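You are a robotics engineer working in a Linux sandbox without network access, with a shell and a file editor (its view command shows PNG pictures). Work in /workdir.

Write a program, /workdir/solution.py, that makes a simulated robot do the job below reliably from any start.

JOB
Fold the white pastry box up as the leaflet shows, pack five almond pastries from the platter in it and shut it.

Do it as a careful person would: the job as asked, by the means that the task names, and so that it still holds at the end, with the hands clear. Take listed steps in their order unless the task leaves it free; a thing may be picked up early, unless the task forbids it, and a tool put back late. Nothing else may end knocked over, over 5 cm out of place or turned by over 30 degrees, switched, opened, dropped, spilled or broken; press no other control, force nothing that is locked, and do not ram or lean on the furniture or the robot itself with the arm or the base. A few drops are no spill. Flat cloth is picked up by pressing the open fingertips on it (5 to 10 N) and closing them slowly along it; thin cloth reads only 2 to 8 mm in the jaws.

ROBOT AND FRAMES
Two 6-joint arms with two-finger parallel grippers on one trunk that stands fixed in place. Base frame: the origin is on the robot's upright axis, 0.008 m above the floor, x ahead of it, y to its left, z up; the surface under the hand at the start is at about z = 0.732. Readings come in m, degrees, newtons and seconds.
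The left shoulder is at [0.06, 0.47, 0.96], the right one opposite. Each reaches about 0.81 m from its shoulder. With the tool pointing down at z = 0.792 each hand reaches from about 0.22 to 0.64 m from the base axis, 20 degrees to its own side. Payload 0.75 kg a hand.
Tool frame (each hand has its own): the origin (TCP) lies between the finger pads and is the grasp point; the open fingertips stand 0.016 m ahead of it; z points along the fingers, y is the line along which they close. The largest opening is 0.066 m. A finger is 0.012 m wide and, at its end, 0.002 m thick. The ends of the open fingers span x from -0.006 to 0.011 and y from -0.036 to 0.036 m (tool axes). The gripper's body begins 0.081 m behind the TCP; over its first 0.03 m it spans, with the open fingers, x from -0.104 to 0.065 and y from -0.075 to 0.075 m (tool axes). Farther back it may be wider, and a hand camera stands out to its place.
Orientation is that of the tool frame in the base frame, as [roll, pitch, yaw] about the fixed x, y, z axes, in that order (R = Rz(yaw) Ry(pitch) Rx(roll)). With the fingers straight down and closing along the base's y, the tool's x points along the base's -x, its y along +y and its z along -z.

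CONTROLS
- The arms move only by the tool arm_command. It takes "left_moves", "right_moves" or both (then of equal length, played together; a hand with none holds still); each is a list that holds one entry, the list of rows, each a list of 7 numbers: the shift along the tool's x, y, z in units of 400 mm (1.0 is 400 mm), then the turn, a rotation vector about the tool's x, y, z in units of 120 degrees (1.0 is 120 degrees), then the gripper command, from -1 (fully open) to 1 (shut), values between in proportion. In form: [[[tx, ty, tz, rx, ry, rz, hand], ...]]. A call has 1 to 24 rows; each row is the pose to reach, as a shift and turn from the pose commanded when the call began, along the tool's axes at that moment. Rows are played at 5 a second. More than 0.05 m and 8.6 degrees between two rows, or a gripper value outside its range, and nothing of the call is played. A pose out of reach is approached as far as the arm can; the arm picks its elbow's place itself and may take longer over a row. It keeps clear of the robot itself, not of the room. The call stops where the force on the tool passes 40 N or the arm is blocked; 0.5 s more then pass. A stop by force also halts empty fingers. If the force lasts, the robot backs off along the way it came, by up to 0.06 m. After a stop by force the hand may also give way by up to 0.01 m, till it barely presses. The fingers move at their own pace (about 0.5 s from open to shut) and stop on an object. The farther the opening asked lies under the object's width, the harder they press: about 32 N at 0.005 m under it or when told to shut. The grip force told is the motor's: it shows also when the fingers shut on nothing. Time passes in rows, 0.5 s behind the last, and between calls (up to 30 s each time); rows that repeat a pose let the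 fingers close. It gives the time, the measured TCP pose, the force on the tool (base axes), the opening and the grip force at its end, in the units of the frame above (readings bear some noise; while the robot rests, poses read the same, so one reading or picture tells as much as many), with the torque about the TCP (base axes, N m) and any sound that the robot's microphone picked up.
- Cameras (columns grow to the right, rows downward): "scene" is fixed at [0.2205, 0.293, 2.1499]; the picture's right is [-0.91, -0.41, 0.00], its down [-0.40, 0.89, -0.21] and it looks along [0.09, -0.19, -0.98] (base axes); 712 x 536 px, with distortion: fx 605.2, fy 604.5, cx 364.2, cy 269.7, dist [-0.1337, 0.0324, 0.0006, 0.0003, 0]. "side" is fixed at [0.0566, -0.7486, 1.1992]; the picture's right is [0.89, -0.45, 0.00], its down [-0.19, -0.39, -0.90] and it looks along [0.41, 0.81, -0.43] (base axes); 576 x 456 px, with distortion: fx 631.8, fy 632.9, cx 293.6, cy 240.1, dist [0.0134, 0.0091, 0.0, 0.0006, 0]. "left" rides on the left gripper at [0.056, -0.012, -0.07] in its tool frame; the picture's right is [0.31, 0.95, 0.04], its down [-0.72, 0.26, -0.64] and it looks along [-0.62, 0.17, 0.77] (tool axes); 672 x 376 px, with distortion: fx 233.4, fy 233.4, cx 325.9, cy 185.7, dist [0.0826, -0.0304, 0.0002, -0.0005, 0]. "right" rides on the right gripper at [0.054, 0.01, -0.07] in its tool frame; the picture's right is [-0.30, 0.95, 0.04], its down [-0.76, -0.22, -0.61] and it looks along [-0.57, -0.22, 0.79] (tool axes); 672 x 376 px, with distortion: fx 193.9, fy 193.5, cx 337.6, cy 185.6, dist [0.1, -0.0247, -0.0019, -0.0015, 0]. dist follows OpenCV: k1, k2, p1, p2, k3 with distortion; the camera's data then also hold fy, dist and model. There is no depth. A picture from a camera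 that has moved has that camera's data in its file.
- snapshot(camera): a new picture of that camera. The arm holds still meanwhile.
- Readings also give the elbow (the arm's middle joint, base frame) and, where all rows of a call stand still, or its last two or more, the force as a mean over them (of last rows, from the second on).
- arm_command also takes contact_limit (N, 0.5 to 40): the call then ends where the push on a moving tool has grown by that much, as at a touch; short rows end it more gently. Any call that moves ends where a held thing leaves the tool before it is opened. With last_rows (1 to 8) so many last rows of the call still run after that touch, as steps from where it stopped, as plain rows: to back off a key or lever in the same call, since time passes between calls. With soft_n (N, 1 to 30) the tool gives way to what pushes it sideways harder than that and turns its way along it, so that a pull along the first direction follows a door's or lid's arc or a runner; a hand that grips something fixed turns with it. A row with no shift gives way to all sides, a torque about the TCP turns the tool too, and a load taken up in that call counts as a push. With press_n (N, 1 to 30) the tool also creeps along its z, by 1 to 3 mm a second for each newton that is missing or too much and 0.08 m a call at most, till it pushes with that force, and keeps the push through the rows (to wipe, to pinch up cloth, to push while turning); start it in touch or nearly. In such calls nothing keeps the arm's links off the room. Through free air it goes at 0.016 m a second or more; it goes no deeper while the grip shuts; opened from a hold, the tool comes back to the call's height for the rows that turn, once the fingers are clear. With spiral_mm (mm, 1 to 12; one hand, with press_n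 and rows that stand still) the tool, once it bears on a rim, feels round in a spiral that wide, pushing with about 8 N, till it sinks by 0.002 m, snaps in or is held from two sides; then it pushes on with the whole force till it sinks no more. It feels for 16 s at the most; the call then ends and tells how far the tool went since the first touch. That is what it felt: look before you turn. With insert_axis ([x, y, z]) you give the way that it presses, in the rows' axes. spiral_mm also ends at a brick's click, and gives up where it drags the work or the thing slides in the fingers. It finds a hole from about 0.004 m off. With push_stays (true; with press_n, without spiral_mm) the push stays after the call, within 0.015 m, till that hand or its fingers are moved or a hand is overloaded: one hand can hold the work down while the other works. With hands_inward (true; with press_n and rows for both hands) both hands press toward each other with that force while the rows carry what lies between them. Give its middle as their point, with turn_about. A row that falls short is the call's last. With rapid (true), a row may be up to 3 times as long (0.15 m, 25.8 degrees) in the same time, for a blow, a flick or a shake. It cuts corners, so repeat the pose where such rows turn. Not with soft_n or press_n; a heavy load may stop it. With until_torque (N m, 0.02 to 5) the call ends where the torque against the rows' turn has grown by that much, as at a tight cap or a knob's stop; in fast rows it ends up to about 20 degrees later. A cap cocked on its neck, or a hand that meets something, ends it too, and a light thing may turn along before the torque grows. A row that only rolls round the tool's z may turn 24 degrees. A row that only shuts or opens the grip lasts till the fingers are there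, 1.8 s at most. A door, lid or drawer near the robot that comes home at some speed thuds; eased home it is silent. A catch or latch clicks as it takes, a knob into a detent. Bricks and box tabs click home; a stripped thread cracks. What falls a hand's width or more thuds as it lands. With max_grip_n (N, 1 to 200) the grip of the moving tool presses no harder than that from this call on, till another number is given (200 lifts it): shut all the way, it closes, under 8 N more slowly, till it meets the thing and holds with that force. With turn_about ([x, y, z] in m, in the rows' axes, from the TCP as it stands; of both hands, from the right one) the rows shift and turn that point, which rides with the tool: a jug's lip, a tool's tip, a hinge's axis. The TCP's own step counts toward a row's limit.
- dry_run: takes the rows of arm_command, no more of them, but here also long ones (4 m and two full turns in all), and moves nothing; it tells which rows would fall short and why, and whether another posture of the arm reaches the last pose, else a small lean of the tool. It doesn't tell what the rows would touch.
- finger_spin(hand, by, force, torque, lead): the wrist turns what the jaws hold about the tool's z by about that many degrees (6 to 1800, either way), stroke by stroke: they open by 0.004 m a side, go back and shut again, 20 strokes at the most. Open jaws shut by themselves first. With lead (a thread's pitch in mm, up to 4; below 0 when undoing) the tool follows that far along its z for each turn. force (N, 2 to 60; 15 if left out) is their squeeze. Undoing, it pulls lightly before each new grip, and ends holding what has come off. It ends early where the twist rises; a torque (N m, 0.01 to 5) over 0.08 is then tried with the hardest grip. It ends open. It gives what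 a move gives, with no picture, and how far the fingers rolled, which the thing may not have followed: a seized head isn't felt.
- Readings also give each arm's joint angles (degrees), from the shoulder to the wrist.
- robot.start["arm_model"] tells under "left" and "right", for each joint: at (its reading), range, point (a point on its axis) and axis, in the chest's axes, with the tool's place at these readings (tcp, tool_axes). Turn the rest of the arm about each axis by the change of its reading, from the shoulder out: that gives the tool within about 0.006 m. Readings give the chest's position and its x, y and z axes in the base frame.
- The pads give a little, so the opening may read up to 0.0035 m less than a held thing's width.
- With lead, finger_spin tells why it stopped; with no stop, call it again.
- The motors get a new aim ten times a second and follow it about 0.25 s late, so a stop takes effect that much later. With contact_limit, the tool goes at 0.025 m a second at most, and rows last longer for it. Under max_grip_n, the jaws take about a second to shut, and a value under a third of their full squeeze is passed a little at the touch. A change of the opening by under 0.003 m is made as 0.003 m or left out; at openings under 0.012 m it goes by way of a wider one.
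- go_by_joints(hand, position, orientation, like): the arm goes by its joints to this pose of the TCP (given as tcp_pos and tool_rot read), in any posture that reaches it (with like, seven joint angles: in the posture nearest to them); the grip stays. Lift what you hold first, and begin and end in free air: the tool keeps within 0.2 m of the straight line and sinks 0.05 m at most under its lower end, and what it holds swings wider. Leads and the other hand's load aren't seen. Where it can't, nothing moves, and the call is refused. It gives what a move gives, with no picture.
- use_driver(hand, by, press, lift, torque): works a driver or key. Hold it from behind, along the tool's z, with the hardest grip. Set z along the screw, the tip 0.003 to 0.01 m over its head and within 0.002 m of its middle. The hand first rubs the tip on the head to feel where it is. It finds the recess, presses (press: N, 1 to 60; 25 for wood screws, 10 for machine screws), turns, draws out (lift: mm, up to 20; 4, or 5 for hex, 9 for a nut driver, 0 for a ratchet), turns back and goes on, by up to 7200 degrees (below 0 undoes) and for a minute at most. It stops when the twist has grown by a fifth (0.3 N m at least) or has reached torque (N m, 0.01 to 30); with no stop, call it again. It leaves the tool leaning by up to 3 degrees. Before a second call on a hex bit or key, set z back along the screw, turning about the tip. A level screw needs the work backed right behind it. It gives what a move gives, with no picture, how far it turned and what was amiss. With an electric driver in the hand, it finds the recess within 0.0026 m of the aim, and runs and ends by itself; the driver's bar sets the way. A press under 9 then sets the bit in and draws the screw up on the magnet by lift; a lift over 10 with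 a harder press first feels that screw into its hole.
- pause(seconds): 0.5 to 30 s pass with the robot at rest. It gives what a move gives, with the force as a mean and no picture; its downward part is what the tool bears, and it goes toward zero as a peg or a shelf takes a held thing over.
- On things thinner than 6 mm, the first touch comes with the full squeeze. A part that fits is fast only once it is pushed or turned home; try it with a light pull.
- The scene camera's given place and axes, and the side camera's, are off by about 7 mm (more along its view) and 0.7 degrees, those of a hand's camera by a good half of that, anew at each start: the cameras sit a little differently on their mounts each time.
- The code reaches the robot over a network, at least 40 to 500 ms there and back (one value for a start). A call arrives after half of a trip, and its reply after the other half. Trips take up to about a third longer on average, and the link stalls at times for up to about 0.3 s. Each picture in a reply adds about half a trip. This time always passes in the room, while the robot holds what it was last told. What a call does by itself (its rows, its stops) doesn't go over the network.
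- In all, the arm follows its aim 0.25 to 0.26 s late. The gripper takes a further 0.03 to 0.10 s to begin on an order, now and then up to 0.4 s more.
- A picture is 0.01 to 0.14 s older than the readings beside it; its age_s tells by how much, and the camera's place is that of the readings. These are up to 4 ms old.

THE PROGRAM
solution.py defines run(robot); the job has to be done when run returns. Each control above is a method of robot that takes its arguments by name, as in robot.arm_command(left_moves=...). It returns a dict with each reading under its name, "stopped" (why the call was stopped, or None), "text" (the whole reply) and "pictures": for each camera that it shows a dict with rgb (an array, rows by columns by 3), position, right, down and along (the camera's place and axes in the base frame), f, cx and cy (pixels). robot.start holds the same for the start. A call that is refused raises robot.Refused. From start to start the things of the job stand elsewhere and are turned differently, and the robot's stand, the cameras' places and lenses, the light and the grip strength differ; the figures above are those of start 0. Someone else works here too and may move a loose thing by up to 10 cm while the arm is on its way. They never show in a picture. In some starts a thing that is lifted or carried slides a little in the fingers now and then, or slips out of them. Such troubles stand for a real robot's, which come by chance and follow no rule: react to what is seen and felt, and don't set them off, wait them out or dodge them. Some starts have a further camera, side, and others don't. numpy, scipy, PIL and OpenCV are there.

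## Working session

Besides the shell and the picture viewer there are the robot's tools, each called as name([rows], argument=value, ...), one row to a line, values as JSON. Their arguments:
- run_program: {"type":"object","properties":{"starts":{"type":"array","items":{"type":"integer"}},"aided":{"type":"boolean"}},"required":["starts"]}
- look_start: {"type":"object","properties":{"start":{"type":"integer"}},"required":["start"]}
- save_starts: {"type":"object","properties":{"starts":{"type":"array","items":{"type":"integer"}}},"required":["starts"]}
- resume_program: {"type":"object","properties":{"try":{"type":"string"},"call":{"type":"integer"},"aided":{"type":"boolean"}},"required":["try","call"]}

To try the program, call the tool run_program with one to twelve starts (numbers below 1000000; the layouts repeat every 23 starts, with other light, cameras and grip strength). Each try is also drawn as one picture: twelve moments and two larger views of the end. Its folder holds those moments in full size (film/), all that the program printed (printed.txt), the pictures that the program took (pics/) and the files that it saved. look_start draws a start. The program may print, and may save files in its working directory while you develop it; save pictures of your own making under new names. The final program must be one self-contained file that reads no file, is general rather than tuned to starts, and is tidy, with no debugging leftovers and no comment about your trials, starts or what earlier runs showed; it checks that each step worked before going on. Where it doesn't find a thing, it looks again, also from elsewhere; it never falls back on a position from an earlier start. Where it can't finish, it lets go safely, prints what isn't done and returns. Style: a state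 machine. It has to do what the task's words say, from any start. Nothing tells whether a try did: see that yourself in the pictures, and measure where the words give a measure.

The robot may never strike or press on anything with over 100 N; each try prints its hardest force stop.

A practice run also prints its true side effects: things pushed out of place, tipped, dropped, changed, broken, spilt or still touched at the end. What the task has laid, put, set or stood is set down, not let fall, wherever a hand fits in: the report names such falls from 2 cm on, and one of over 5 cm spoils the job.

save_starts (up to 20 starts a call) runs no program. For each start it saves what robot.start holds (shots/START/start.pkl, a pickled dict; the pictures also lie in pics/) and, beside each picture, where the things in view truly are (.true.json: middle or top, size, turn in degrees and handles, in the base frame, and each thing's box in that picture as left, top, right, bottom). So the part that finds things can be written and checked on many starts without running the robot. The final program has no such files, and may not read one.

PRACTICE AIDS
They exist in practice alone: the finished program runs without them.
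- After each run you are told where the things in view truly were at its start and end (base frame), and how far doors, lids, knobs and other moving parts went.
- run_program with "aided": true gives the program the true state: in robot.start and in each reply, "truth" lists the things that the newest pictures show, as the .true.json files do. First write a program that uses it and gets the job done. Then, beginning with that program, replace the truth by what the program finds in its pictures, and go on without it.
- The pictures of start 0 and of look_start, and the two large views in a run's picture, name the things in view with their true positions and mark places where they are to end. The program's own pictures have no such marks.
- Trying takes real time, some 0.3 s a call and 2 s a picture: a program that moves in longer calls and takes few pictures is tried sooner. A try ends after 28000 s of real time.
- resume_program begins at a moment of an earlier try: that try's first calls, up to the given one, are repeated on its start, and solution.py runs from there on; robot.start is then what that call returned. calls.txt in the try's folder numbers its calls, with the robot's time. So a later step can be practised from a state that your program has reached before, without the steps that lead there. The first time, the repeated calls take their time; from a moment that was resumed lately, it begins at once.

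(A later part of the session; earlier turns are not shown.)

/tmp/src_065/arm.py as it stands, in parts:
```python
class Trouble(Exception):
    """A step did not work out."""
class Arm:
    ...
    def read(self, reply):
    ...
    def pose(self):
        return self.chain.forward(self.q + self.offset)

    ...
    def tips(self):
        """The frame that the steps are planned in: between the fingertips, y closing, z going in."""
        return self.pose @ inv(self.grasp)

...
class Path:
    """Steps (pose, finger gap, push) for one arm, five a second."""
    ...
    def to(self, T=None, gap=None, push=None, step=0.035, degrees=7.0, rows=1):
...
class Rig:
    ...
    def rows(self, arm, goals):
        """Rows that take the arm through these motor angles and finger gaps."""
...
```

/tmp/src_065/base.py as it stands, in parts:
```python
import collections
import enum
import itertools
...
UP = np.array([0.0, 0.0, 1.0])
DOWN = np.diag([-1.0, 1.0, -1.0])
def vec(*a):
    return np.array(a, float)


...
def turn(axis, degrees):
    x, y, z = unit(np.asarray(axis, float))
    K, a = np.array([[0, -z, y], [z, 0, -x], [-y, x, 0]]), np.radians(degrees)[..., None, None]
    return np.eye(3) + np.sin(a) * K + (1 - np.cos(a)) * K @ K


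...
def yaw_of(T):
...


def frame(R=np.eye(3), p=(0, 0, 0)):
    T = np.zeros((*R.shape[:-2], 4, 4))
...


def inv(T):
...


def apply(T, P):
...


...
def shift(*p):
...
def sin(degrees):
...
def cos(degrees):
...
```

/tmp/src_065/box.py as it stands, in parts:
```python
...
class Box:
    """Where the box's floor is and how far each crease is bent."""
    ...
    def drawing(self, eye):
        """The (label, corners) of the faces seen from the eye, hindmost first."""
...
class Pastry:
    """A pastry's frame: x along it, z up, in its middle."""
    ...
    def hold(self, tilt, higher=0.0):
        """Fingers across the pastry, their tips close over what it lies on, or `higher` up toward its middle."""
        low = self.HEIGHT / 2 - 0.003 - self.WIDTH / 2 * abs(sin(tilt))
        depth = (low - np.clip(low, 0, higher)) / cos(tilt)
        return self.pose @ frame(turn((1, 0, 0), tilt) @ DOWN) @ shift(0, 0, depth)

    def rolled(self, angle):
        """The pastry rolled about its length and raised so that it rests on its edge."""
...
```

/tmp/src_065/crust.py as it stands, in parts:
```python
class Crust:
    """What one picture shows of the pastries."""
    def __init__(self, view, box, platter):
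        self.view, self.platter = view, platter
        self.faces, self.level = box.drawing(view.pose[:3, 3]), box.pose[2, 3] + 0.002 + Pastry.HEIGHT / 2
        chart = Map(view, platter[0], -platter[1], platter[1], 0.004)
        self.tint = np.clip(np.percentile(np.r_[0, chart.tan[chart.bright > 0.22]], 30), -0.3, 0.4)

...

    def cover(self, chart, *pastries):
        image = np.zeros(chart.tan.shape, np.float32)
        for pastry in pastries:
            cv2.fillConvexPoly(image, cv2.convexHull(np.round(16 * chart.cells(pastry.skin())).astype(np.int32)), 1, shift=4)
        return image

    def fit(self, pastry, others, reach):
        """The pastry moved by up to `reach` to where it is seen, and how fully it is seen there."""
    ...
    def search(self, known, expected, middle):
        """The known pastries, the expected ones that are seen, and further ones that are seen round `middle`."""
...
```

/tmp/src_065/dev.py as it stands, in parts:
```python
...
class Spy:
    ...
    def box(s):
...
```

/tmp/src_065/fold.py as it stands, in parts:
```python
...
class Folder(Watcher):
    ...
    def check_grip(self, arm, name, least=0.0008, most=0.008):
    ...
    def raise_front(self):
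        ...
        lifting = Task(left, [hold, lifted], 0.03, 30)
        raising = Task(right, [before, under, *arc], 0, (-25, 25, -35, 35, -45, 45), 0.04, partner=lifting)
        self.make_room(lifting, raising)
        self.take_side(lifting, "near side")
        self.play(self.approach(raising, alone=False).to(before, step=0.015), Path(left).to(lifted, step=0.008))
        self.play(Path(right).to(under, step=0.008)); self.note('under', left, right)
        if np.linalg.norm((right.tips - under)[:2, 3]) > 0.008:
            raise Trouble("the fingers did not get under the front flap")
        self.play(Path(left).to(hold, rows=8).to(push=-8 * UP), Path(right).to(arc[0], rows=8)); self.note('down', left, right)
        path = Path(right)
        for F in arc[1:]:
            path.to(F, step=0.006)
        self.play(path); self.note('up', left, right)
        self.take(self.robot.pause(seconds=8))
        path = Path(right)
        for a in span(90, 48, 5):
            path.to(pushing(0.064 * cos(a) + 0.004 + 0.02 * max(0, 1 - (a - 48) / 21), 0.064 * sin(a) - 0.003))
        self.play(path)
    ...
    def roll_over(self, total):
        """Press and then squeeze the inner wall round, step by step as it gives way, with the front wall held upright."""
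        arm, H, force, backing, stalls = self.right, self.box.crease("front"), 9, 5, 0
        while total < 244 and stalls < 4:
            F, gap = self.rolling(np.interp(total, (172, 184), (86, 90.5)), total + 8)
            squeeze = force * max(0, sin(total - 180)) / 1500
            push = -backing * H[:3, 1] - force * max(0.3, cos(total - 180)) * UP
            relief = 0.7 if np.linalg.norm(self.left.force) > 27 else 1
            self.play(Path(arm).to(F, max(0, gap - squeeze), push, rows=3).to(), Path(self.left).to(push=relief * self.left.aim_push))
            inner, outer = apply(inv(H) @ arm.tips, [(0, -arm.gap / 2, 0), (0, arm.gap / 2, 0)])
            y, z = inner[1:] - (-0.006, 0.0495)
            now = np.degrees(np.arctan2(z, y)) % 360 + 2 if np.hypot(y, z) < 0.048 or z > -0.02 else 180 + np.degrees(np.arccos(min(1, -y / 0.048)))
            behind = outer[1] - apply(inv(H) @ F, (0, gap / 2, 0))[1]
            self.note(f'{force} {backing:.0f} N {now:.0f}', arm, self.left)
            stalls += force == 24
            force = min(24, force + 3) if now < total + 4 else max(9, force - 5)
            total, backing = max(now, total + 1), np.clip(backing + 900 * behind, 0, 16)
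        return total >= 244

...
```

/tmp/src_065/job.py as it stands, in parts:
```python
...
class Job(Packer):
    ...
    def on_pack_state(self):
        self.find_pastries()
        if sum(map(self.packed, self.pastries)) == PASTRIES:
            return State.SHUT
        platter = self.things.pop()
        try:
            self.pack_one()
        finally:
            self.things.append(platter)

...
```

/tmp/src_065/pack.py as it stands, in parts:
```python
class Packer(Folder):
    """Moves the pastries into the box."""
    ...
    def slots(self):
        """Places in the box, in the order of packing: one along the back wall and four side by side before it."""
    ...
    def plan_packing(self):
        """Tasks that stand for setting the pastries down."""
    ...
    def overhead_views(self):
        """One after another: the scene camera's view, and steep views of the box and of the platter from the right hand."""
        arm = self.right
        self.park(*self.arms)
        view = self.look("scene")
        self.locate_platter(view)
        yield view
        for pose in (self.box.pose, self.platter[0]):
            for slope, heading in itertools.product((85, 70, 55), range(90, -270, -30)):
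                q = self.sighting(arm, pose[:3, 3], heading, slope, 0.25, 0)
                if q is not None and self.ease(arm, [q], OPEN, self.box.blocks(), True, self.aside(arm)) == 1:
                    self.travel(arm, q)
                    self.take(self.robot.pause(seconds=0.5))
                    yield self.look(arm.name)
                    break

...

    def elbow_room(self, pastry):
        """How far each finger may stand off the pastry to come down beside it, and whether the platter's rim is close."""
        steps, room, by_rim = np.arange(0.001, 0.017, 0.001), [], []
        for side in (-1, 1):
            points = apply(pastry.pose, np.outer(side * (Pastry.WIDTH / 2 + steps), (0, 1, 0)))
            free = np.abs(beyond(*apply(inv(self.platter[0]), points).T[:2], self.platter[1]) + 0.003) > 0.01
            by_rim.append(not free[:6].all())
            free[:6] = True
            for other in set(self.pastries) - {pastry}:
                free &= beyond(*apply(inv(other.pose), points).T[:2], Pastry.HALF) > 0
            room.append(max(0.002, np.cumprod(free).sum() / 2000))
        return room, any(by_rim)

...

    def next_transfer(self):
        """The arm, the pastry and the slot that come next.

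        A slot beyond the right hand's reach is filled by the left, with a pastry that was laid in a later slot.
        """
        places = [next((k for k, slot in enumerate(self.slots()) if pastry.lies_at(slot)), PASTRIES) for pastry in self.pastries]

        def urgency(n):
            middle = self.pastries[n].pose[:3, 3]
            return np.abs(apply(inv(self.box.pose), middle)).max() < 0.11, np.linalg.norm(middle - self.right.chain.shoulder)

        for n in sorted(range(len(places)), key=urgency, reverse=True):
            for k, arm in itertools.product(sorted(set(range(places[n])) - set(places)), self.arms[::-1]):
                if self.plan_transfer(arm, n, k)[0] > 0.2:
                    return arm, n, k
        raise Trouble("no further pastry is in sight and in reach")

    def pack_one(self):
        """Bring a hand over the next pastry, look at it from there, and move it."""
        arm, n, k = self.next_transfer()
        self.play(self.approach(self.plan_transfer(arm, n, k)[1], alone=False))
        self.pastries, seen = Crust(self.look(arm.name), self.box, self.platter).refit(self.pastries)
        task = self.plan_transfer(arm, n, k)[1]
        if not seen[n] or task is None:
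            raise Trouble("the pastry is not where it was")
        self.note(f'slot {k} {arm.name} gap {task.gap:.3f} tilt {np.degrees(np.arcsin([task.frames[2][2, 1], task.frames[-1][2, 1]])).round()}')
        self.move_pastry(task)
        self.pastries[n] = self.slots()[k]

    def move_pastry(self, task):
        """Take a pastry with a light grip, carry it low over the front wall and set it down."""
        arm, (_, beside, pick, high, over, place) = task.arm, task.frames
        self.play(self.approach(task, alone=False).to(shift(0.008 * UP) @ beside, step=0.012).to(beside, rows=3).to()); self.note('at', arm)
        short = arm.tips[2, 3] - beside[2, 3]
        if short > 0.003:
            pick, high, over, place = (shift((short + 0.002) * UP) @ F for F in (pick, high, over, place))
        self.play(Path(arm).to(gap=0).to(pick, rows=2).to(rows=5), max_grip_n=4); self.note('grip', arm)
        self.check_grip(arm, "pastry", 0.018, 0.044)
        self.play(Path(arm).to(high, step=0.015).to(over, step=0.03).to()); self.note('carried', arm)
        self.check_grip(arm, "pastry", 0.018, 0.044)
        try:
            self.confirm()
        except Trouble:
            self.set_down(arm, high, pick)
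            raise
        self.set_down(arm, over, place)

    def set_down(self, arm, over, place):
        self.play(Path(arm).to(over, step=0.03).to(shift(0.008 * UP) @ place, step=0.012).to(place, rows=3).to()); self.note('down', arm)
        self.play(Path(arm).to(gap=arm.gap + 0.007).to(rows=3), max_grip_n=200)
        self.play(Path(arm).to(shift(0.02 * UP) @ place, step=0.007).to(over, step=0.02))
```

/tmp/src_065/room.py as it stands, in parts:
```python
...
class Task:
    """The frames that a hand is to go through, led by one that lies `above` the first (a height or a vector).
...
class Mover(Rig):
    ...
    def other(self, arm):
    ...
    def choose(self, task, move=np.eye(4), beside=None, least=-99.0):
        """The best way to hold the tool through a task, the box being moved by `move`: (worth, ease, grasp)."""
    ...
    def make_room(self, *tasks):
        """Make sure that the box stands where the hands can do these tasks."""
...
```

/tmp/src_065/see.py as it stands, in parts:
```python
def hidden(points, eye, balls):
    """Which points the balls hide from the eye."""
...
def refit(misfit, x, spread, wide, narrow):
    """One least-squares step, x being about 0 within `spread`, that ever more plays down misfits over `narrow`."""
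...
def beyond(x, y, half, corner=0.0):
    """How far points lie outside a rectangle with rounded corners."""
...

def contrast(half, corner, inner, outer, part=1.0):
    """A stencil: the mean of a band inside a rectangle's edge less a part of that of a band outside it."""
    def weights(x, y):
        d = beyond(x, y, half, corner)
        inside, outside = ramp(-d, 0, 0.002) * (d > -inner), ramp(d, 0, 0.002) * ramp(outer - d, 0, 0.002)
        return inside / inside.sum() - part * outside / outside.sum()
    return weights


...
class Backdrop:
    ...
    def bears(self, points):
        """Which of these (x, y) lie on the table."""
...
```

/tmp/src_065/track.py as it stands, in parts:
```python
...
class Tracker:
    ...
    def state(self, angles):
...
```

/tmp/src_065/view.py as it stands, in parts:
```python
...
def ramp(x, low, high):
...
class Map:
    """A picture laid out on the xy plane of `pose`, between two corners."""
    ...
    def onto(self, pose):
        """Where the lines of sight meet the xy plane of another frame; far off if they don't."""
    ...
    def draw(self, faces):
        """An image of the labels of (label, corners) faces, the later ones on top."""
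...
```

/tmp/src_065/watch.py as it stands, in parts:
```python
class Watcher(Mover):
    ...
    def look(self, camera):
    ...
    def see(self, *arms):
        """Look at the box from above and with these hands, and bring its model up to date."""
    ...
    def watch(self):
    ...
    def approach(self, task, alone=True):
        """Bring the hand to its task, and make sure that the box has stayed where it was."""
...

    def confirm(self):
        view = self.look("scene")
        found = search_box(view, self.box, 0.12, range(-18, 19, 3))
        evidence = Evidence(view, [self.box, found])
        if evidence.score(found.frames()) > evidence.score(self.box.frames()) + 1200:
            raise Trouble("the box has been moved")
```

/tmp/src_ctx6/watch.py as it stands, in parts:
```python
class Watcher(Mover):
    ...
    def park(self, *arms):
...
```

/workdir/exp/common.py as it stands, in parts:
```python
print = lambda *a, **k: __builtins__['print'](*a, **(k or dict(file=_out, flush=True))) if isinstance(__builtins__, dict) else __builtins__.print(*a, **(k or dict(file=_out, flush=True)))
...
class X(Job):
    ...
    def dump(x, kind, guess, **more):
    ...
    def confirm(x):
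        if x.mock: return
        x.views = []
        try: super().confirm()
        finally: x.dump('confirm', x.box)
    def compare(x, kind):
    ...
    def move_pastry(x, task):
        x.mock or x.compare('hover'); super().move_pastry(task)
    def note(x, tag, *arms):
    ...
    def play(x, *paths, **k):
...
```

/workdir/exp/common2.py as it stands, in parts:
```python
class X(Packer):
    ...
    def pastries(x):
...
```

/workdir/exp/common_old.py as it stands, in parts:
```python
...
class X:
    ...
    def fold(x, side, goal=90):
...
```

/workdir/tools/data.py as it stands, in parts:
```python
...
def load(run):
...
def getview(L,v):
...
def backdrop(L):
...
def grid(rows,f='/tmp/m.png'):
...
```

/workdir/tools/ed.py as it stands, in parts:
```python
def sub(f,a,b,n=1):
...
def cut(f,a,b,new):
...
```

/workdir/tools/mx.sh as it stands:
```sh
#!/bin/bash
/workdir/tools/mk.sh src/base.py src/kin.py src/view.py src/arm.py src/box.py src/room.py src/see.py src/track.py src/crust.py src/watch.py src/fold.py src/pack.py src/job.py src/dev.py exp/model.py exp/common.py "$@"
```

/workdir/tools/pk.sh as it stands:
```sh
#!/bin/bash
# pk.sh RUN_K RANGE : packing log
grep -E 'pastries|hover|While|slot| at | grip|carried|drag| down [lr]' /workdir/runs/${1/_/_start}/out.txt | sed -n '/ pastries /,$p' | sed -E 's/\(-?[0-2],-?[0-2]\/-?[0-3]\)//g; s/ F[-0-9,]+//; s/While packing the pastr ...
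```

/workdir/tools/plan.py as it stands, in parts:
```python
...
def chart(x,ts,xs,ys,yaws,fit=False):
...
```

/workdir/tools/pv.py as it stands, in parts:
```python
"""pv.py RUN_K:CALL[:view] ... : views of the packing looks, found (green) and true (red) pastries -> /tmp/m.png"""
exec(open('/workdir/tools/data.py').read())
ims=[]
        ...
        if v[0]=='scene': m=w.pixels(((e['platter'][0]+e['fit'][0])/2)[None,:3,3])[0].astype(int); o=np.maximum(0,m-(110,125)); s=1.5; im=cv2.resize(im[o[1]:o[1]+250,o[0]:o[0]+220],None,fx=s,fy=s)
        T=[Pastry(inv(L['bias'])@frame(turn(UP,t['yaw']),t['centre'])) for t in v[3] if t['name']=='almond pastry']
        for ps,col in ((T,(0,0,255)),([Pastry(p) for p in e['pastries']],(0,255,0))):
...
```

View /tmp/m.png

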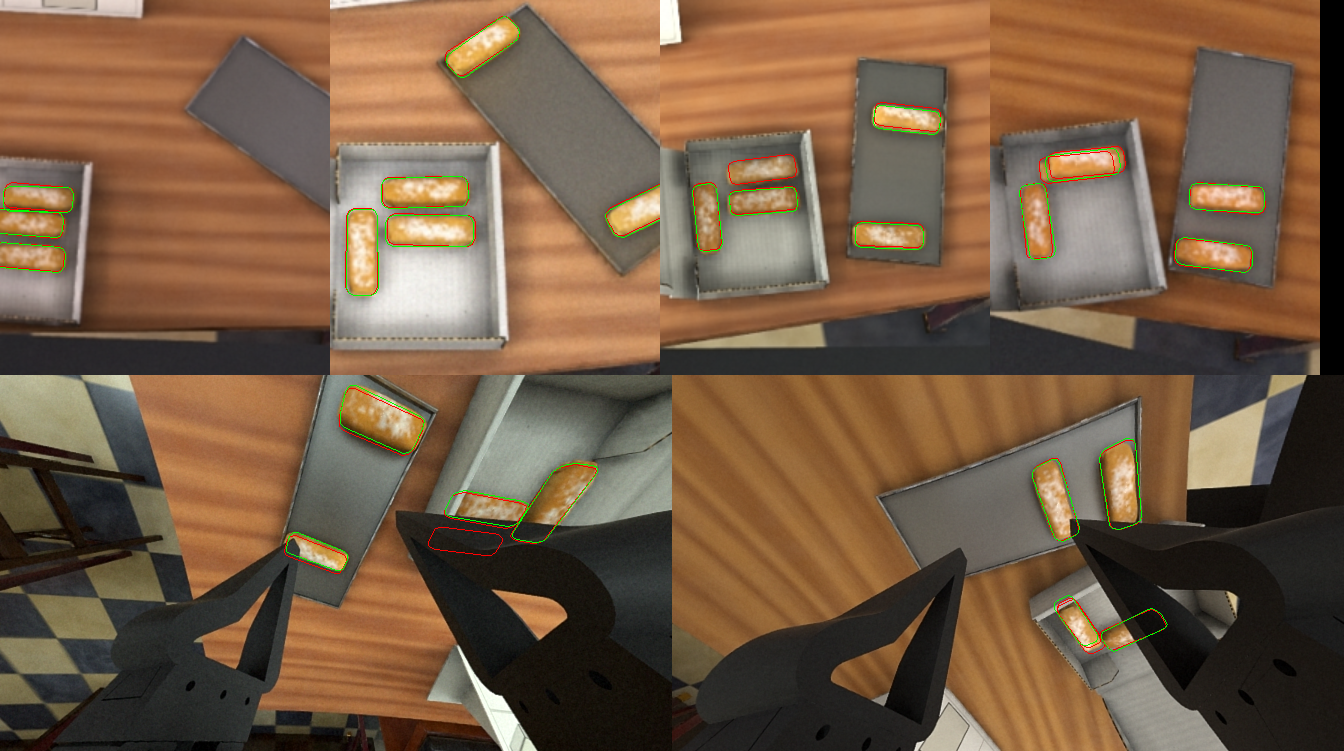

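```bash
cd /workdir
cat > tools/evalcrust.py <<'E'
"""evalcrust.py [patch.py] RUN_K...: search from scratch in each scene view of the packing looks"""
exec(open('/workdir/tools/data.py').read())
args=sys.argv[1:]
if args[0].endswith('.py'): exec(open(args.pop(0)).read())
for r in args:
    L=load(r.replace('_','_start')); E=[e for e in L['log'] if e['kind']=='pastries'][:7]; miss=false=0; sh=[]; er=[]; em=[]
    for e in E:
        v=[v for v in e['views'] if v[0]=='scene'][-1]; w=getview(L,v); box=Box(*e['fit']); c=Crust(w,box,e['platter'])
        T=[Pastry(inv(L['bias'])@frame(turn(UP,t['yaw']),t['centre'])) for t in v[3] if t['name']=='almond pastry']
        ps=c.search([],[],(box.pose[:3,3]+e['platter'][0][:3,3])/2)
        for t in T:
            D=min((inv(t.pose)@p.pose for p in ps),key=lambda D:np.linalg.norm(D[:2,3]),default=shift(1,1,1))
            if np.linalg.norm(D[:2,3])>.02: miss+=1
            else: er.append((1000*D[0,3],1000*D[1,3],(yaw_of(D)+90)%180-90))
            sh.append(c.fit(t,[o for o in T if o is not t],.005)[1])
        false+=max(0,sum(all(np.linalg.norm(t.pose[:2,3]-p.pose[:2,3])>.02 for t in T) for p in ps)-(5-len(T)))
        if e is E[0]:
            j=Packer.__new__(Packer); j.box=box; em=[c.fit(s,[],.01)[1] for s in j.slots()]
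    print(r,'miss',miss,'false',false,'share %.2f %.2f'%(min(sh),np.median(sh)),'empty %.2f'%max(em),'err',np.abs(er).max(0).round())
E
cat > /tmp/p1.py <<'E'
def evidence(self, chart, others):
        labels, foreign = chart.draw(self.faces), ramp(self.view.palette.foreign(chart.rgb), 0.06, 0.14)
        on_platter = beyond(*np.moveaxis(chart.onto(self.platter[0]), -1, 0), self.platter[1]) < 0
        covered = ndimage.binary_erosion((labels > 0) | on_platter, iterations=int(0.007 / chart.cell), border_value=1)
        tan = (chart.tan - self.tint * on_platter) / np.clip(chart.bright, 0.55, 1)
        found = ramp(tan, 0.35, 0.9) * np.maximum(covered, foreign)
        found = np.maximum(found, ndimage.grey_closing(found, int(0.022 / chart.cell)) * ramp(chart.bright, 0.65, 0.85))
        evidence = found - (1 - found) * (labels < 2) * ramp(chart.bright, 0.15, 0.3)
        return np.where(self.cover(chart, *others), np.float32(-0.1), evidence)
Crust.evidence=evidence
E
R="065_1 065_2 065_3 065_4 065_5 065_6 065_8 065_9 065_10 065_11 064_0 064_7"; export OMP_NUM_THREADS=1; python3 tools/evalcrust.py $R > /tmp/e0.txt 2>&1 & python3 tools/evalcrust.py /tmp/p1.py $R > /tmp/e1.txt 2>&1; wait; paste /tmp/e0.txt <(cut -d' ' -f2- /tmp/e1.txt) | tr -s ' '
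```

```text
065_1 miss 0 false 0 share 0.73 0.85 empty -0.70 err [1. 2. 3.]	miss 2 false 2 share 0.85 0.95 empty -0.51 err [1. 2. 2.]
065_2 miss 0 false 0 share 0.69 0.93 empty -0.99 err [2. 5. 4.]	miss 0 false 0 share 0.92 0.98 empty -0.99 err [4. 4. 2.]
065_3 miss 22 false 0 share 0.31 0.57 empty -0.99 err [2. 4. 2.]	miss 1 false 0 share 0.55 0.86 empty -0.99 err [4. 6. 2.]
065_4 miss 0 false 0 share 0.70 0.83 empty -0.97 err [4. 3. 3.]	miss 0 false 0 share 0.88 0.95 empty -0.97 err [5. 2. 3.]
065_5 miss 0 false 0 share 0.67 0.84 empty -0.97 err [3. 3. 3.]	miss 0 false 0 share 0.76 0.92 empty -0.97 err [3. 8. 6.]
065_6 miss 0 false 0 share 0.87 0.93 empty -0.97 err [1. 2. 2.]	miss 0 false 0 share 0.96 0.97 empty -0.97 err [3. 2. 2.]
065_8 miss 25 false 0 share 0.00 0.58 empty -0.98 err [3. 2. 1.]	miss 7 false 0 share 0.07 0.71 empty -0.98 err [11. 4. 4.]
065_9 miss 3 false 0 share 0.58 0.74 empty -0.98 err [2. 2. 2.]	miss 0 false 0 share 0.80 0.90 empty -0.98 err [2. 2. 3.]
065_10 miss 0 false 0 share 0.72 0.83 empty -0.95 err [2. 3. 3.]	miss 0 false 0 share 0.89 0.91 empty -0.95 err [2. 3. 2.]
065_11 miss 0 false 0 share 0.74 0.84 empty -0.99 err [2. 2. 1.]	miss 0 false 0 share 0.86 0.93 empty -0.99 err [2. 3. 1.]
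064_0 miss 3 false 0 share 0.45 0.68 empty -0.98 err [2. 2. 3.]	miss 0 false 0 share 0.72 0.86 empty -0.98 err [2. 2. 2.]
064_7 miss 3 false 0 share 0.56 0.78 empty -0.98 err [3. 4. 2.]	miss 0 false 0 share 0.73 0.93 empty -0.98 err [3. 4. 2.]
```

```bash
cd /workdir; cat > /tmp/p1.py <<'E'
def init(self, view, box, platter):
        self.view, self.platter = view, platter
        self.faces, self.level = box.drawing(view.pose[:3, 3]), box.pose[2, 3] + 0.002 + Pastry.HEIGHT / 2
        charts = [Map(view, pose, 0.012 - half, half - 0.012, 0.003) for pose, half in (platter, (box.pose, vec(0.1, 0.08)))]
        hues = [np.r_[0, self.hue(chart)[chart.bright > 0.22]] for chart in charts]
        self.tints = [np.clip(np.percentile(hue, 25), -0.5, 0.6) for hue in hues]
        self.full = max(0.8, *(np.percentile(hue, 97) for hue in hues))
def hue(self,chart): return chart.tan / np.clip(chart.bright, 0.55, 1)
def evidence(self, chart, others):
        labels, foreign = chart.draw(self.faces), ramp(self.view.palette.foreign(chart.rgb), 0.06, 0.14)
        on_platter = beyond(*np.moveaxis(chart.onto(self.platter[0]), -1, 0), self.platter[1]) < 0
        covered = ndimage.binary_erosion((labels > 0) | on_platter, iterations=int(0.007 / chart.cell), border_value=1)
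        tint = np.where(on_platter, *self.tints)
        found = ramp((self.hue(chart) - tint) / (self.full - tint), 0.25, 0.6) * np.maximum(covered, foreign)
        light = cv2.blur(found * chart.bright, (int(0.03 / chart.cell),) * 2) / (cv2.blur(found, (int(0.03 / chart.cell),) * 2) + 0.01)
        found = np.maximum(found, ndimage.grey_closing(found, int(0.022 / chart.cell)) * ramp(chart.bright - light, -0.15, 0))
        evidence = found - (1 - found) * (labels < 2) * ramp(chart.bright, 0.15, 0.3)
        return np.where(self.cover(chart, *others), np.float32(-0.1), evidence)
Crust.evidence=evidence; Crust.__init__=init; Crust.hue=hue
E
cat > /tmp/a.py <<'E'
exec(open('/workdir/tools/data.py').read()); exec(open('/tmp/p1.py').read()); rows=[[],[]]
for r,k in (('065_1',2),('065_3',4),('065_5',5),('065_8',3),('065_9',3)):
    L=load(r.replace('_','_start')); e=[e for e in L['log'] if e['kind']=='pastries'][k]; v=[v for v in e['views'] if v[0]=='scene'][-1]; w=getview(L,v); box=Box(*e['fit']); c=Crust(w,box,e['platter'])
    ch=Map(w,shift(*((box.pose+e['platter'][0])/2)[:2,3],c.level),(-.22,-.28),(.22,.28),.002); print(r,np.round(c.tints,2),round(c.full,2))
    rows[0].append(ch.rgb[::-1,:,::-1].astype(np.uint8)); rows[1].append(np.dstack([((c.evidence(ch,[])[::-1]+1)*127).astype(np.uint8)]*3))
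grid(rows)
E
export OMP_NUM_THREADS=1; (python3 tools/evalcrust.py /tmp/p1.py 065_1 065_2 065_3 065_4 065_5 065_6 > /tmp/e0.txt 2>&1; python3 /tmp/a.py) & python3 tools/evalcrust.py /tmp/p1.py 065_8 065_9 065_10 065_11 064_0 064_7 > /tmp/e1.txt 2>&1; wait; cat /tmp/e0.txt /tmp/e1.txt
```

```text
065_1 [ 0.07 -0.01] 1.39
065_3 [0.1  0.09] 1.65
065_5 [0.01 0.02] 2.18
065_8 [0.11 0.07] 1.39
065_9 [0.15 0.04] 1.64
065_1 miss 2 false 2 share 0.92 0.97 empty -0.51 err [1. 2. 1.]
065_2 miss 0 false 0 share 0.70 0.96 empty -0.99 err [2. 5. 4.]
065_3 miss 2 false 0 share 0.60 0.93 empty -0.99 err [4. 6. 2.]
065_4 miss 0 false 0 share 0.79 0.97 empty -0.97 err [4. 2. 3.]
065_5 miss 7 false 0 share 0.48 0.81 empty -0.97 err [3. 6. 2.]
065_6 miss 0 false 0 share 0.86 0.95 empty -0.97 err [2. 2. 2.]
065_8 miss 4 false 1 share 0.06 0.80 empty -0.98 err [8. 4. 4.]
065_9 miss 0 false 0 share 0.72 0.87 empty -0.98 err [2. 2. 3.]
065_10 miss 0 false 0 share 0.71 0.85 empty -0.95 err [2. 4. 3.]
065_11 miss 0 false 0 share 0.77 0.91 empty -0.99 err [3. 3. 2.]
064_0 miss 1 false 0 share 0.52 0.79 empty -0.98 err [2. 2. 2.]
064_7 miss 10 false 0 share 0.55 0.82 empty -0.98 err [3. 4. 3.]
```

View /tmp/m.png

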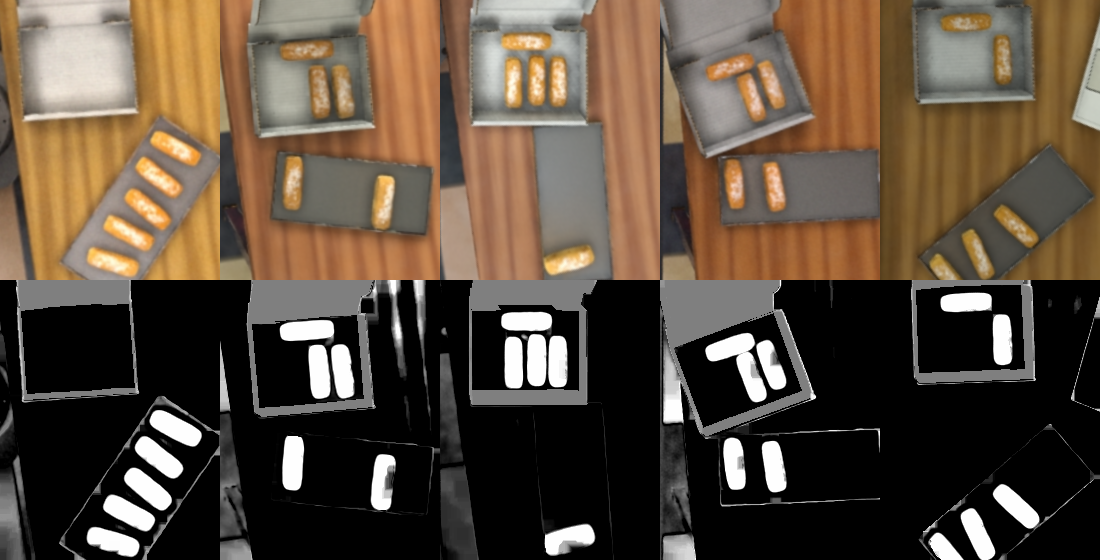

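```bash
cd /workdir; python3 - <<'E'
exec(open('tools/ed.py').read())
cut('src/crust.py','        chart = Map(view, platter[0], -platter[1]','    def cover(self','''        charts = [Map(view, pose, 0.012 - half, half - 0.012, 0.003) for pose, half in (platter, (box.pose, vec(0.1, 0.08)))]
        hues = [np.r_[0, self.hue(chart)[chart.bright > 0.22]] for chart in charts]
        self.tints = [np.clip(np.percentile(hue, 25), -0.5, 0.6) for hue in hues]
        self.full = np.clip(max(np.percentile(hue, 97) for hue in hues), 0.9, 1.6)

    @staticmethod
    def hue(chart):
        return chart.tan / np.clip(chart.bright, 0.55, 1)

    def evidence(self, chart, others):
        """1 on a pastry's crust and sugar, -1 on what lies under one, and about 0 where one could be hidden."""
        labels, foreign = chart.draw(self.faces), ramp(self.view.palette.foreign(chart.rgb), 0.06, 0.14)
        on_platter = beyond(*np.moveaxis(chart.onto(self.platter[0]), -1, 0), self.platter[1]) < 0
        covered = ndimage.binary_erosion((labels > 0) | on_platter, iterations=int(0.007 / chart.cell), border_value=1)
        tint, size = np.where(on_platter, *self.tints), int(0.024 / chart.cell)
        crust = ramp((self.hue(chart) - tint) / (self.full - tint), 0.2, 0.5) * np.maximum(covered, foreign * chart.plain)
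        light = ndimage.uniform_filter(crust * chart.bright, size) / (ndimage.uniform_filter(crust, size) + 0.01)
        found = np.maximum(crust, ndimage.grey_closing(crust, size) * ramp(chart.bright - light, -0.12, 0))
        evidence = found - (1 - found) * (labels < 2) * ramp(chart.bright, 0.15, 0.3)
        return np.where(self.cover(chart, *others), np.float32(-0.1), evidence)

''')
sub('src/crust.py','foreign * chart.plain','foreign * self.view.backdrop.bears(chart.points[..., :2])')
sub('tools/evalcrust.py',"miss+=1","miss+=1; print(' ',e['call'],np.round(t.pose[:3,3],3),end='')")
E
export OMP_NUM_THREADS=1; tools/mx.sh exp/all.py; python3 tools/evalcrust.py 065_1 065_2 065_3 065_4 065_5 065_6 > /tmp/e0.txt 2>&1 & python3 tools/evalcrust.py 065_8 065_9 065_10 065_11 064_0 064_7 > /tmp/e1.txt 2>&1; wait; cat /tmp/e0.txt /tmp/e1.txt | cut -c1-220; for k in 1 4 6 10 9; do echo == $k; tools/pk.sh 065_$k p | grep -B3 -A1 '^!' | grep -v -e '^--' -e ' down ' -e hover| cut -c1-110 | head -14; done
```

```text
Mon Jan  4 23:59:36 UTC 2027
  532 [ 0.507 -0.157  0.765]  532 [ 0.563 -0.035  0.765]065_1 miss 2 false 2 share 0.95 0.98 empty -0.49 err [2. 2. 2.]
065_2 miss 0 false 0 share 0.95 0.99 empty -0.99 err [4. 5. 2.]
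065_3 miss 0 false 0 share 0.81 0.96 empty -0.99 err [6. 6. 2.]
065_4 miss 0 false 0 share 0.97 1.00 empty -0.97 err [7. 2. 3.]
065_5 miss 0 false 0 share 0.84 0.93 empty -0.97 err [3. 6. 6.]
065_6 miss 0 false 0 share 0.93 0.98 empty -0.97 err [2. 2. 2.]
065_8 miss 0 false 0 share 0.09 0.87 empty -0.98 err [11. 13.  4.]
065_9 miss 0 false 0 share 0.84 0.91 empty -0.98 err [3. 2. 3.]
065_10 miss 0 false 0 share 0.85 0.93 empty -0.95 err [2. 3. 2.]
065_11 miss 0 false 0 share 0.89 0.96 empty -0.99 err [3. 4. 1.]
064_0 miss 0 false 0 share 0.78 0.90 empty -0.98 err [3. 2. 2.]
064_7 miss 0 false 0 share 0.82 0.97 empty -0.98 err [3. 7. 8.]
== 1
532 pastries 1 113,-257 69,-300 143,-198 183,-144 29,-354
!the box has been moved
543 pastries 1 123,-296 82,-343 148,-236 185,-179 47,-399
!the pastry is not where it was
556 pastries 1 123,-286 82,-332 148,-225 186,-169 46,-388
563 at r184,-165,37 e6,4,21 g60/0
564 grip r178,-169,37 e0,0,-2 g0/13
!the pastry is not between the fingers
577 pastries 1 121,-287 79,-333 135,-238 44,-389 162,-187
584 at r167,-186,27 e6,2,12 g60/0
585 grip r160,-192,26 e0,-4,-2 g0/3
!the pastry is not between the fingers
598 pastries 1 121,-287 79,-333 136,-236 44,-389 168,-178
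605 at r170,-177,23 e4,3,9 g58/0
== 4
562 at r274,-317,31 e6,2,14 g62/0
563 grip r268,-321,28 e-2,-1,-4 g0/12
!the pastry is not between the fingers
576 pastries 1 157,-241 83,-234 221,-277 273,-329 42,-180
608 at r68,-24,24 e4,2,8 g66/0 B372,63,733 33/0
609 grip r62,-27,22 e-2,-2,-4 g0/0 B374,64,733 33/0
!the pastry is not between the fingers
621 pastries 1 37,-271 -26,-232 78,-332 72,-22 -39,-166
656 carried r68,-20,66 e0,0,-4 g31/4
670 pastries 1 38,-269 -24,-230 68,-12 3,63 -39,-164
!the pastry is not where it was
683 pastries 1 -32,-229 69,-13 4,63 -44,-163 35,-301
== 6
526 carried r0,60,68 e0,-2,-2 g31/4
539 pastries 1 32,-176 106,-200 153,-241 217,-276 1,64
!the pastry is not where it was
554 pastries 1 32,-175 106,-199 154,-240 1,65 247,-265
== 10
599 carried r-23,-21,69 e-1,-1,-1 g29/3
612 pastries 1 -44,-295 65,-14 20,-21 1,64 -25,-24
!the pastry is not where it was
627 pastries 1 65,-14 20,-21 2,64 -25,-24 -14,-293(1,3/-0)
== 9
645 at r83,-352,5 e-1,-1,0 g50/0
646 grip r83,-352,4 e0,-1,-1 g40/3
648 carried r23,-22,68 e1,-2,-2 g0/3
!the pastry is not between the fingers
657 pastries 1 78,-353 62,-19 -60,-450 -7,58 -2,-406
664 at r78,-353,5 e0,0,0 g51/0
665 grip r78,-354,4 e-1,0,-1 g41/3
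667 carried r25,-19,67 e3,1,-3 g0/0
!the pastry is not between the fingers
676 pastries 1 79,-354 62,-19 -57,-450 -7,58 0,-406
```

```bash
cd /workdir; tools/pk.sh 065_9 p | sed -n '15,16p;30,36p' | cut -c1-110; OMP_NUM_THREADS=1 python3 tools/pv.py 065_9:642 065_9:657:0
```

```text
638 pastries 1 82,-351 63,-19 -56,-450 -6,58 1,-406
642 slot 2 right gap 0.051 tilt [0. 0.]
680 slot 2 right gap 0.051 tilt [0. 0.]
680 hover 1 79,-355 62,-19 -60,-452(-2,-3/1) -7,58 0,-406
683 at r78,-356,5 e-1,-1,0 g50/0
684 grip r79,-354,5 e-1,0,0 g27/3
686 carried r22,-22,69 e0,-2,-1 g27/5
688 down r21,-21,2 e-1,-1,-2 g27/4
699 pastries 1 20,-21 64,-18 -56,-450 -7,58 1,-406
```

View /tmp/m.png

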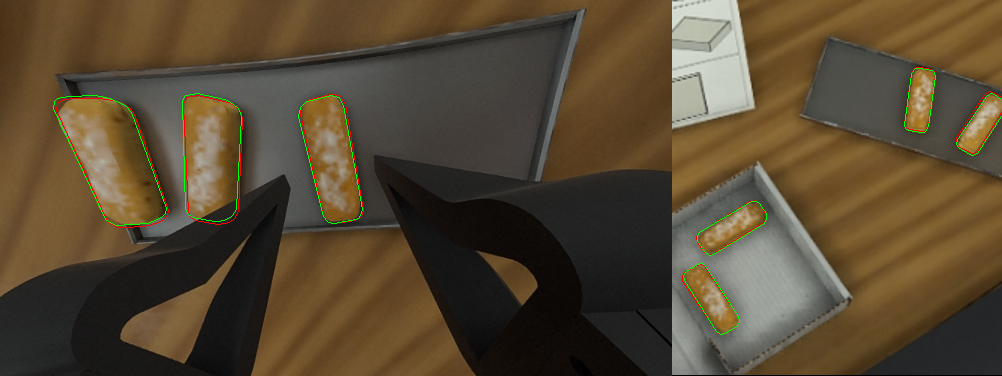

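```bash
cd /workdir; python3 - <<'E'
exec(open('tools/ed.py').read())
cut('src/box.py','        low = self.HEIGHT / 2 - 0.003','        return self.pose @ frame(turn((1, 0, 0), tilt) @ DOWN)','''        depth = max(0.0005, self.HEIGHT / 2 - 0.004 - higher - self.WIDTH / 2 * abs(sin(tilt))) / cos(tilt)
''')
cut('src/pack.py','    def elbow_room','    def next_transfer','''    def free_beside(self, pastry, others):
        """How far it is free on each side of the pastry, below 0 if its own place isn't. A wall counts as closer for its height."""
        free = []
        for side in (-1, 1):
            points = apply(pastry.pose, np.outer(side * np.arange(0, 0.14, 0.001), (0, 1, 0)))
            clear = [np.cumprod(outside(other.pose, Pastry.HALF, points) > 0).sum() / 1000 - Pastry.WIDTH / 2 for other in others]
            wall = np.cumprod(np.abs(outside(self.box.pose @ shift(0, 0.05, 0), (0.112, 0.137), points)) > 0.003).sum() / 1000
            free.append(min([max(0, wall - Pastry.WIDTH / 2) / 3, *clear]))
        return vec(*free)

    @staticmethod
    def tilts(free):
        """The tilts of the closing line at which the lower finger's back keeps within the free room."""
        return [tilt for tilt in (0, 10, -10, 18, -18, 26, -26, 33, -33, 40, -40)
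                if abs(tilt) <= 10 or 0.002 + 0.015 * np.tan(np.radians(abs(tilt) + 24)) < free[int(tilt < 0)]]

    def plan_transfer(self, arm, n, k):
        """The best task that takes pastry n to slot k: its worth, its ease and the task."""
        pastry, others, options = self.pastries[n], self.pastries[:n] + self.pastries[n + 1:], []
        free, level, best = self.free_beside(pastry, others), self.box.pose[2, 3] + 0.07, (-99.0, -99.0, None)
        by_rim = np.abs(outside(*self.platter, apply(pastry.pose, [(0, -0.024, 0), (0, 0.024, 0)]))) < 0.013
        room = np.clip(free / 2, 0.002, 0.008 - 0.004 * by_rim)
        for slot in (Pastry(self.slots()[k].pose @ frame(turn(UP, yaw))) for yaw in (0, 180)):
            there = self.free_beside(slot, others)
            options += [(abs(first) / 60 + abs(first - last) / 90, first, slot.rolled(last - first))
                        for first in self.tilts(free) for last in self.tilts(there) if abs(first - last) <= 30 and min(there) > -0.008]
        for cost, tilt, slot in sorted(options, key=lambda option: option[0]):
            if best[0] < 0.9 - cost:
                pick, place = (thing.hold(tilt, 0.005 * by_rim.any()) for thing in (pastry, slot))
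                over = [shift((level - F[2, 3]) * UP) @ F for F in (pick, place)]
                beside = shift(room[int(tilt < 0)] * abs(sin(tilt)) * UP) @ pick @ shift(0, (room[1] - room[0]) / 2, 0)
                task = Task(arm, [beside, pick, *over, place], Pastry.WIDTH + room.sum(), 40, -0.05 * pick[:3, 2])
                worth, ease, _ = self.choose(task, least=0)
                best = max(best, (worth - cost, ease, task), key=lambda option: option[0])
        return best

''')
cut('src/pack.py','            for k, arm in itertools.product(sorted','        raise Trouble("no further','''            for k in sorted(set(range(places[n])) - set(places)):
                _, ease, task = max((self.plan_transfer(arm, n, k) for arm in self.arms), key=lambda option: option[0])
                if ease > 0.2:
                    return task, n, k
''')
sub('src/pack.py','"""The arm, the pastry and the slot that come next.','"""The task, the pastry and the slot that come next.')
cut('src/pack.py','        arm, n, k = self.next_transfer()',"        self.note(f'slot",'''        task, n, k = self.next_transfer()
        self.play(self.approach(task, alone=False))
        found, seen = Crust(self.look(task.arm.name), self.box, self.platter).refit(self.pastries)
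        self.pastries[n] = found[n]
        task = self.plan_transfer(task.arm, n, k)[2]
        if not seen[n] or task is None:
            raise Trouble("the pastry is not where it was")
''')
sub('src/pack.py',"{k} {arm.name} gap","{k} {task.arm.name} gap")
cut('src/pack.py','        self.play(self.approach(task, alone=False).to(shift(0.008 * UP) @ beside','        self.play(Path(arm).to(high, step=0.015)','''        self.play(self.approach(task, alone=False).to(beside @ shift(0, 0, -0.008), step=0.012).to(beside, rows=3).to()); self.note('at', arm)
        short = arm.tips[2, 3] - beside[2, 3]
        for rise in short * (short > 0.004) + vec(0, 0.002, 0.004):
            self.play(Path(arm).to(gap=0).to(shift(rise * UP) @ pick, rows=4).to(rows=3), max_grip_n=4); self.note('grip', arm)
            if arm.gap < 0.0345:
                break
        self.check_grip(arm, "pastry", 0.018, 0.044)
        pick, high, over, place = (shift(rise * UP) @ F for F in (pick, high, over, place))
''')
sub('src/pack.py','to(shift(0.02 * UP) @ place, step=0.007)','to(place @ shift(0, 0, -0.02), step=0.007)')
sub('src/pack.py','''        self.park(*self.arms)
        view = self.look("scene")''','''        self.park(*self.arms)
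        view = self.confirm()''')
sub('src/watch.py','''            raise Trouble("the box has been moved")''','''            raise Trouble("the box has been moved")
        return view''')
sub('src/watch.py','''    def confirm(self):
''','''    def confirm(self):
        """A view from above that shows the box still in its place."""
''')
sub('exp/common.py',"try: super().confirm()\n        finally: x.dump('confirm', x.box)","try: return super().confirm()\n        finally: v = x.views; x.dump('confirm', x.box); x.views = v if x.state.name == 'PACK' and np.abs(x.R.q - x.PARK).max() < 9 else []")
sub('exp/common.py',"x.mock or x.compare('hover')","x.views = x.views[-1:]; x.mock or x.compare('hover')")
sub('src/see.py','def contrast(','''def outside(pose, half, points):
    """How far points lie outside a rectangle in the xy plane of `pose`."""
    return beyond(*apply(inv(pose), points).T[:2], half)


def contrast(''')
sub('src/job.py','''        platter = self.things.pop()''','''        with contextlib.suppress(Stuck):
            self.make_room(*self.plan_packing())
        platter = self.things.pop()''')
sub('src/base.py','import enum','import contextlib\nimport enum')
E
tools/mx.sh exp/all.py; (timeout 570 tools/mockall.sh 11 1 4 2 | cut -c1-300); grep -h slot /tmp/mock{11,1,4}/out.txt | awk '{printf "%s%s%s%s%s%s ",$3,substr($4,1,1),$8,$9,$10,(NR%5?"":"\n")}'; grep -B3 'While raising' runs/065_start5/out.txt | grep -v 'see\|>>\|!' | cut -c1-200;  grep -h -B4 'While locking.*stopped' runs/065_start[89]/out.txt | grep ' N [0-9]' | cut -c1-150;  grep -h -B3 'While locking.*short' runs/065_start9/out.txt | cut -c1-250 | head -3
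```

```text
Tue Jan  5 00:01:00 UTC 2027
11: 451  d9  
1: 427  d6  
4: 436  d7  
2: 437  d7  
0r[-40.-40.]B401,173,734 1r[26.26.] 2r[0.0.] 3r[0.0.] 4r[0.0.]
 0r[-26.-26.]B389,234,751 1r[-10.-10.] 2r[0.0.] 3r[0.0.] 4r[0.0.]
 0r[-33.-40.]B452,270,733 1r[0.-10.] 2r[0.0.] 3r[0.0.] 4r[0.0.]
 277 under l-113,4,45 e-1,1,-1 F6,-6,-8 g2/33 r-71,-188,4 e-1,0,0 F-8,-11,4 g0/26 B414,236,751 -2/0 
While raising the front wall: stopped in row 7 (left hand): the force on the tool passed its limit at 40 N (the readings are from after the stop); the commanded pose is now the measured one
--
294 under l-114,2,44 e-2,0,-2 F5,-6,-8 g2/33 r-70,-188,3 e0,0,-1 F-8,-12,4 g0/26 B420,234,751 -2/0 
While raising the front wall: stopped in row 7 (left hand): the force on the tool passed its limit at 40 N (the readings are from after the stop); the commanded pose is now the measured one
363 9 5 N 180 r-6,-72,40 e-6,0,-7 F-7,-12,4 g52/0 l-2,48,1 e-2,3,0 F-3,2,15 g40/0  fw=89 iw=4 rs=89 wt=86
364 9 5 N 200 r-6,-70,33 e-6,0,-9 F-7,-18,6 g49/1 l-2,48,1 e-2,3,0 F-4,3,15 g40/0  fw=90 iw=8 rs=91 wt=97
365 9 6 N 220 r-5,-73,26 e-5,-3,-9 F-10,-30,7 g44/5 l-2,48,1 e-2,3,0 F-4,5,17 g40/0  iw=27 rfe=92 wt=99
374 9 5 N 182 r-6,-73,39 e-6,0,-9 F-6,-13,4 g51/0 l-1,47,2 e-1,2,0 F-3,3,17 g40/0  fw=88 iw=5 rfe=93 rs=89 wt=89
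375 9 6 N 202 r-6,-71,32 e-6,-1,-9 F-7,-20,5 g49/1 l-1,47,2 e-1,2,0 F-3,5,17 g40/0  fw=90 iw=12 rfe=92 wt=98
376 9 7 N 220 r-5,-74,26 e-5,-3,-7 F-10,-31,7 g43/5 l0,48,2 e0,3,0 F-4,6,18 g40/0  iw=28 rs=91
388 t802 >> lock_front
388 t802 >> drag 350,61/-3 near side
   ! 392 left hand out of reach, approached as far as the arm can: row 8 (row 8: the arm would meet the robot's body; short by 0.003 m and 0.0 degrees)
```

```bash
cd /workdir; for k in 1 2 3 4 5 6 10 11; do echo "$k: $(grep ' N [0-9]' runs/065_start$k/out.txt | awk '{split($7,e,",");split($8,f,","); fw=""; for(i=10;i<=NF;i++) if($i~/^fw/) fw=" "$i; printf "%s(%s %s%s) ",$5,e[2],f[2],fw}' | cut -c1-230) | $(grep -c ' home ' runs/065_start$k/out.txt)"; done
```

```text
1: 183(0 -13 fw=88) 204(-1 -20 fw=90) 221(-2 -30) 237(-3 -3) 240(2 8) 241(3 -10) 241(3 16) 241(3 5) 242(3 14)  | 3
2: 182(1 -8 fw=85) 198(-1 -19) 214(-1 -24 fw=89) 219(0 -23 fw=91) 221(1 -5) 231(-1 11) 238(0 7) 238(2 12) 237(2 3) 238(3 4) 238(3 -5) 238(3 15) 240(3 -12)  | 3
3: 184(1 -12 fw=89) 204(-1 -20 fw=91) 220(-2 -32) 232(-2 4) 240(-2 -7) 246(-1 9)  | 2
4: 183(0 -11) 205(-2 -20) 223(-3 -31) 239(-5 -2) 239(2 17) 239(2 -8) 240(3 7) 240(3 19) 243(2 -8)  | 2
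5: 183(0 -12 fw=88) 202(-1 -20 fw=90) 220(-3 -32) 226(-1 -26) 229(-1 5) 233(-2 -35) 237(-2 -11) 237(0 5) 242(-1 4) 244(-1 -4) 244(0 -11)  | 3
6: 181(1 -13) 201(-1 -19) 219(-3 -29) 232(-3 0) 238(-1 13) 242(0 -1) 243(1 13) 243(1 3) 243(1 16)  | 2
10: 182(0 -14 fw=87) 201(0 -21 fw=90) 219(-2 -32) 229(-2 1) 238(-1 0) 245(-1 10)  | 3
11: 178(-1 -11 fw=88) 194(-1 -17 fw=90) 212(-3 -26) 218(-1 -31) 220(-1 -16) 227(-2 -18) 228(0 -3) 232(-1 -10) 236(-1 -11) 236(0 1) 240(-1 -10) 243(-1 -18) 243(0 -3) 243(0 -4)  | 3
```

```bash
cd /workdir; python3 - <<'E'
exec(open('tools/ed.py').read())
sub('src/fold.py','np.interp(total, (172, 184), (86, 90.5))','np.interp(total, (172, 184, 216, 236), (86, 90, 87.5, 88.5))')
sub('src/fold.py',"""        self.play(Path(left).to(hold, rows=8).to(push=-8 * UP), Path(right).to(arc[0], rows=8)); self.note('down', left, right)
""","""        self.play(Path(left).to(hold, rows=8), Path(right).to(arc[0], rows=8), max_grip_n=9)
        self.play(Path(left).to().to(push=-8 * UP), max_grip_n=200); self.note('down', left, right)
""")
E
tools/mx.sh exp/all.py; timeout 500 tools/mockall.sh 8 3 | cut -c1-300
```

```text
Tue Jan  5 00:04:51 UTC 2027
8: 446  d8  
3: 428  d6  
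```

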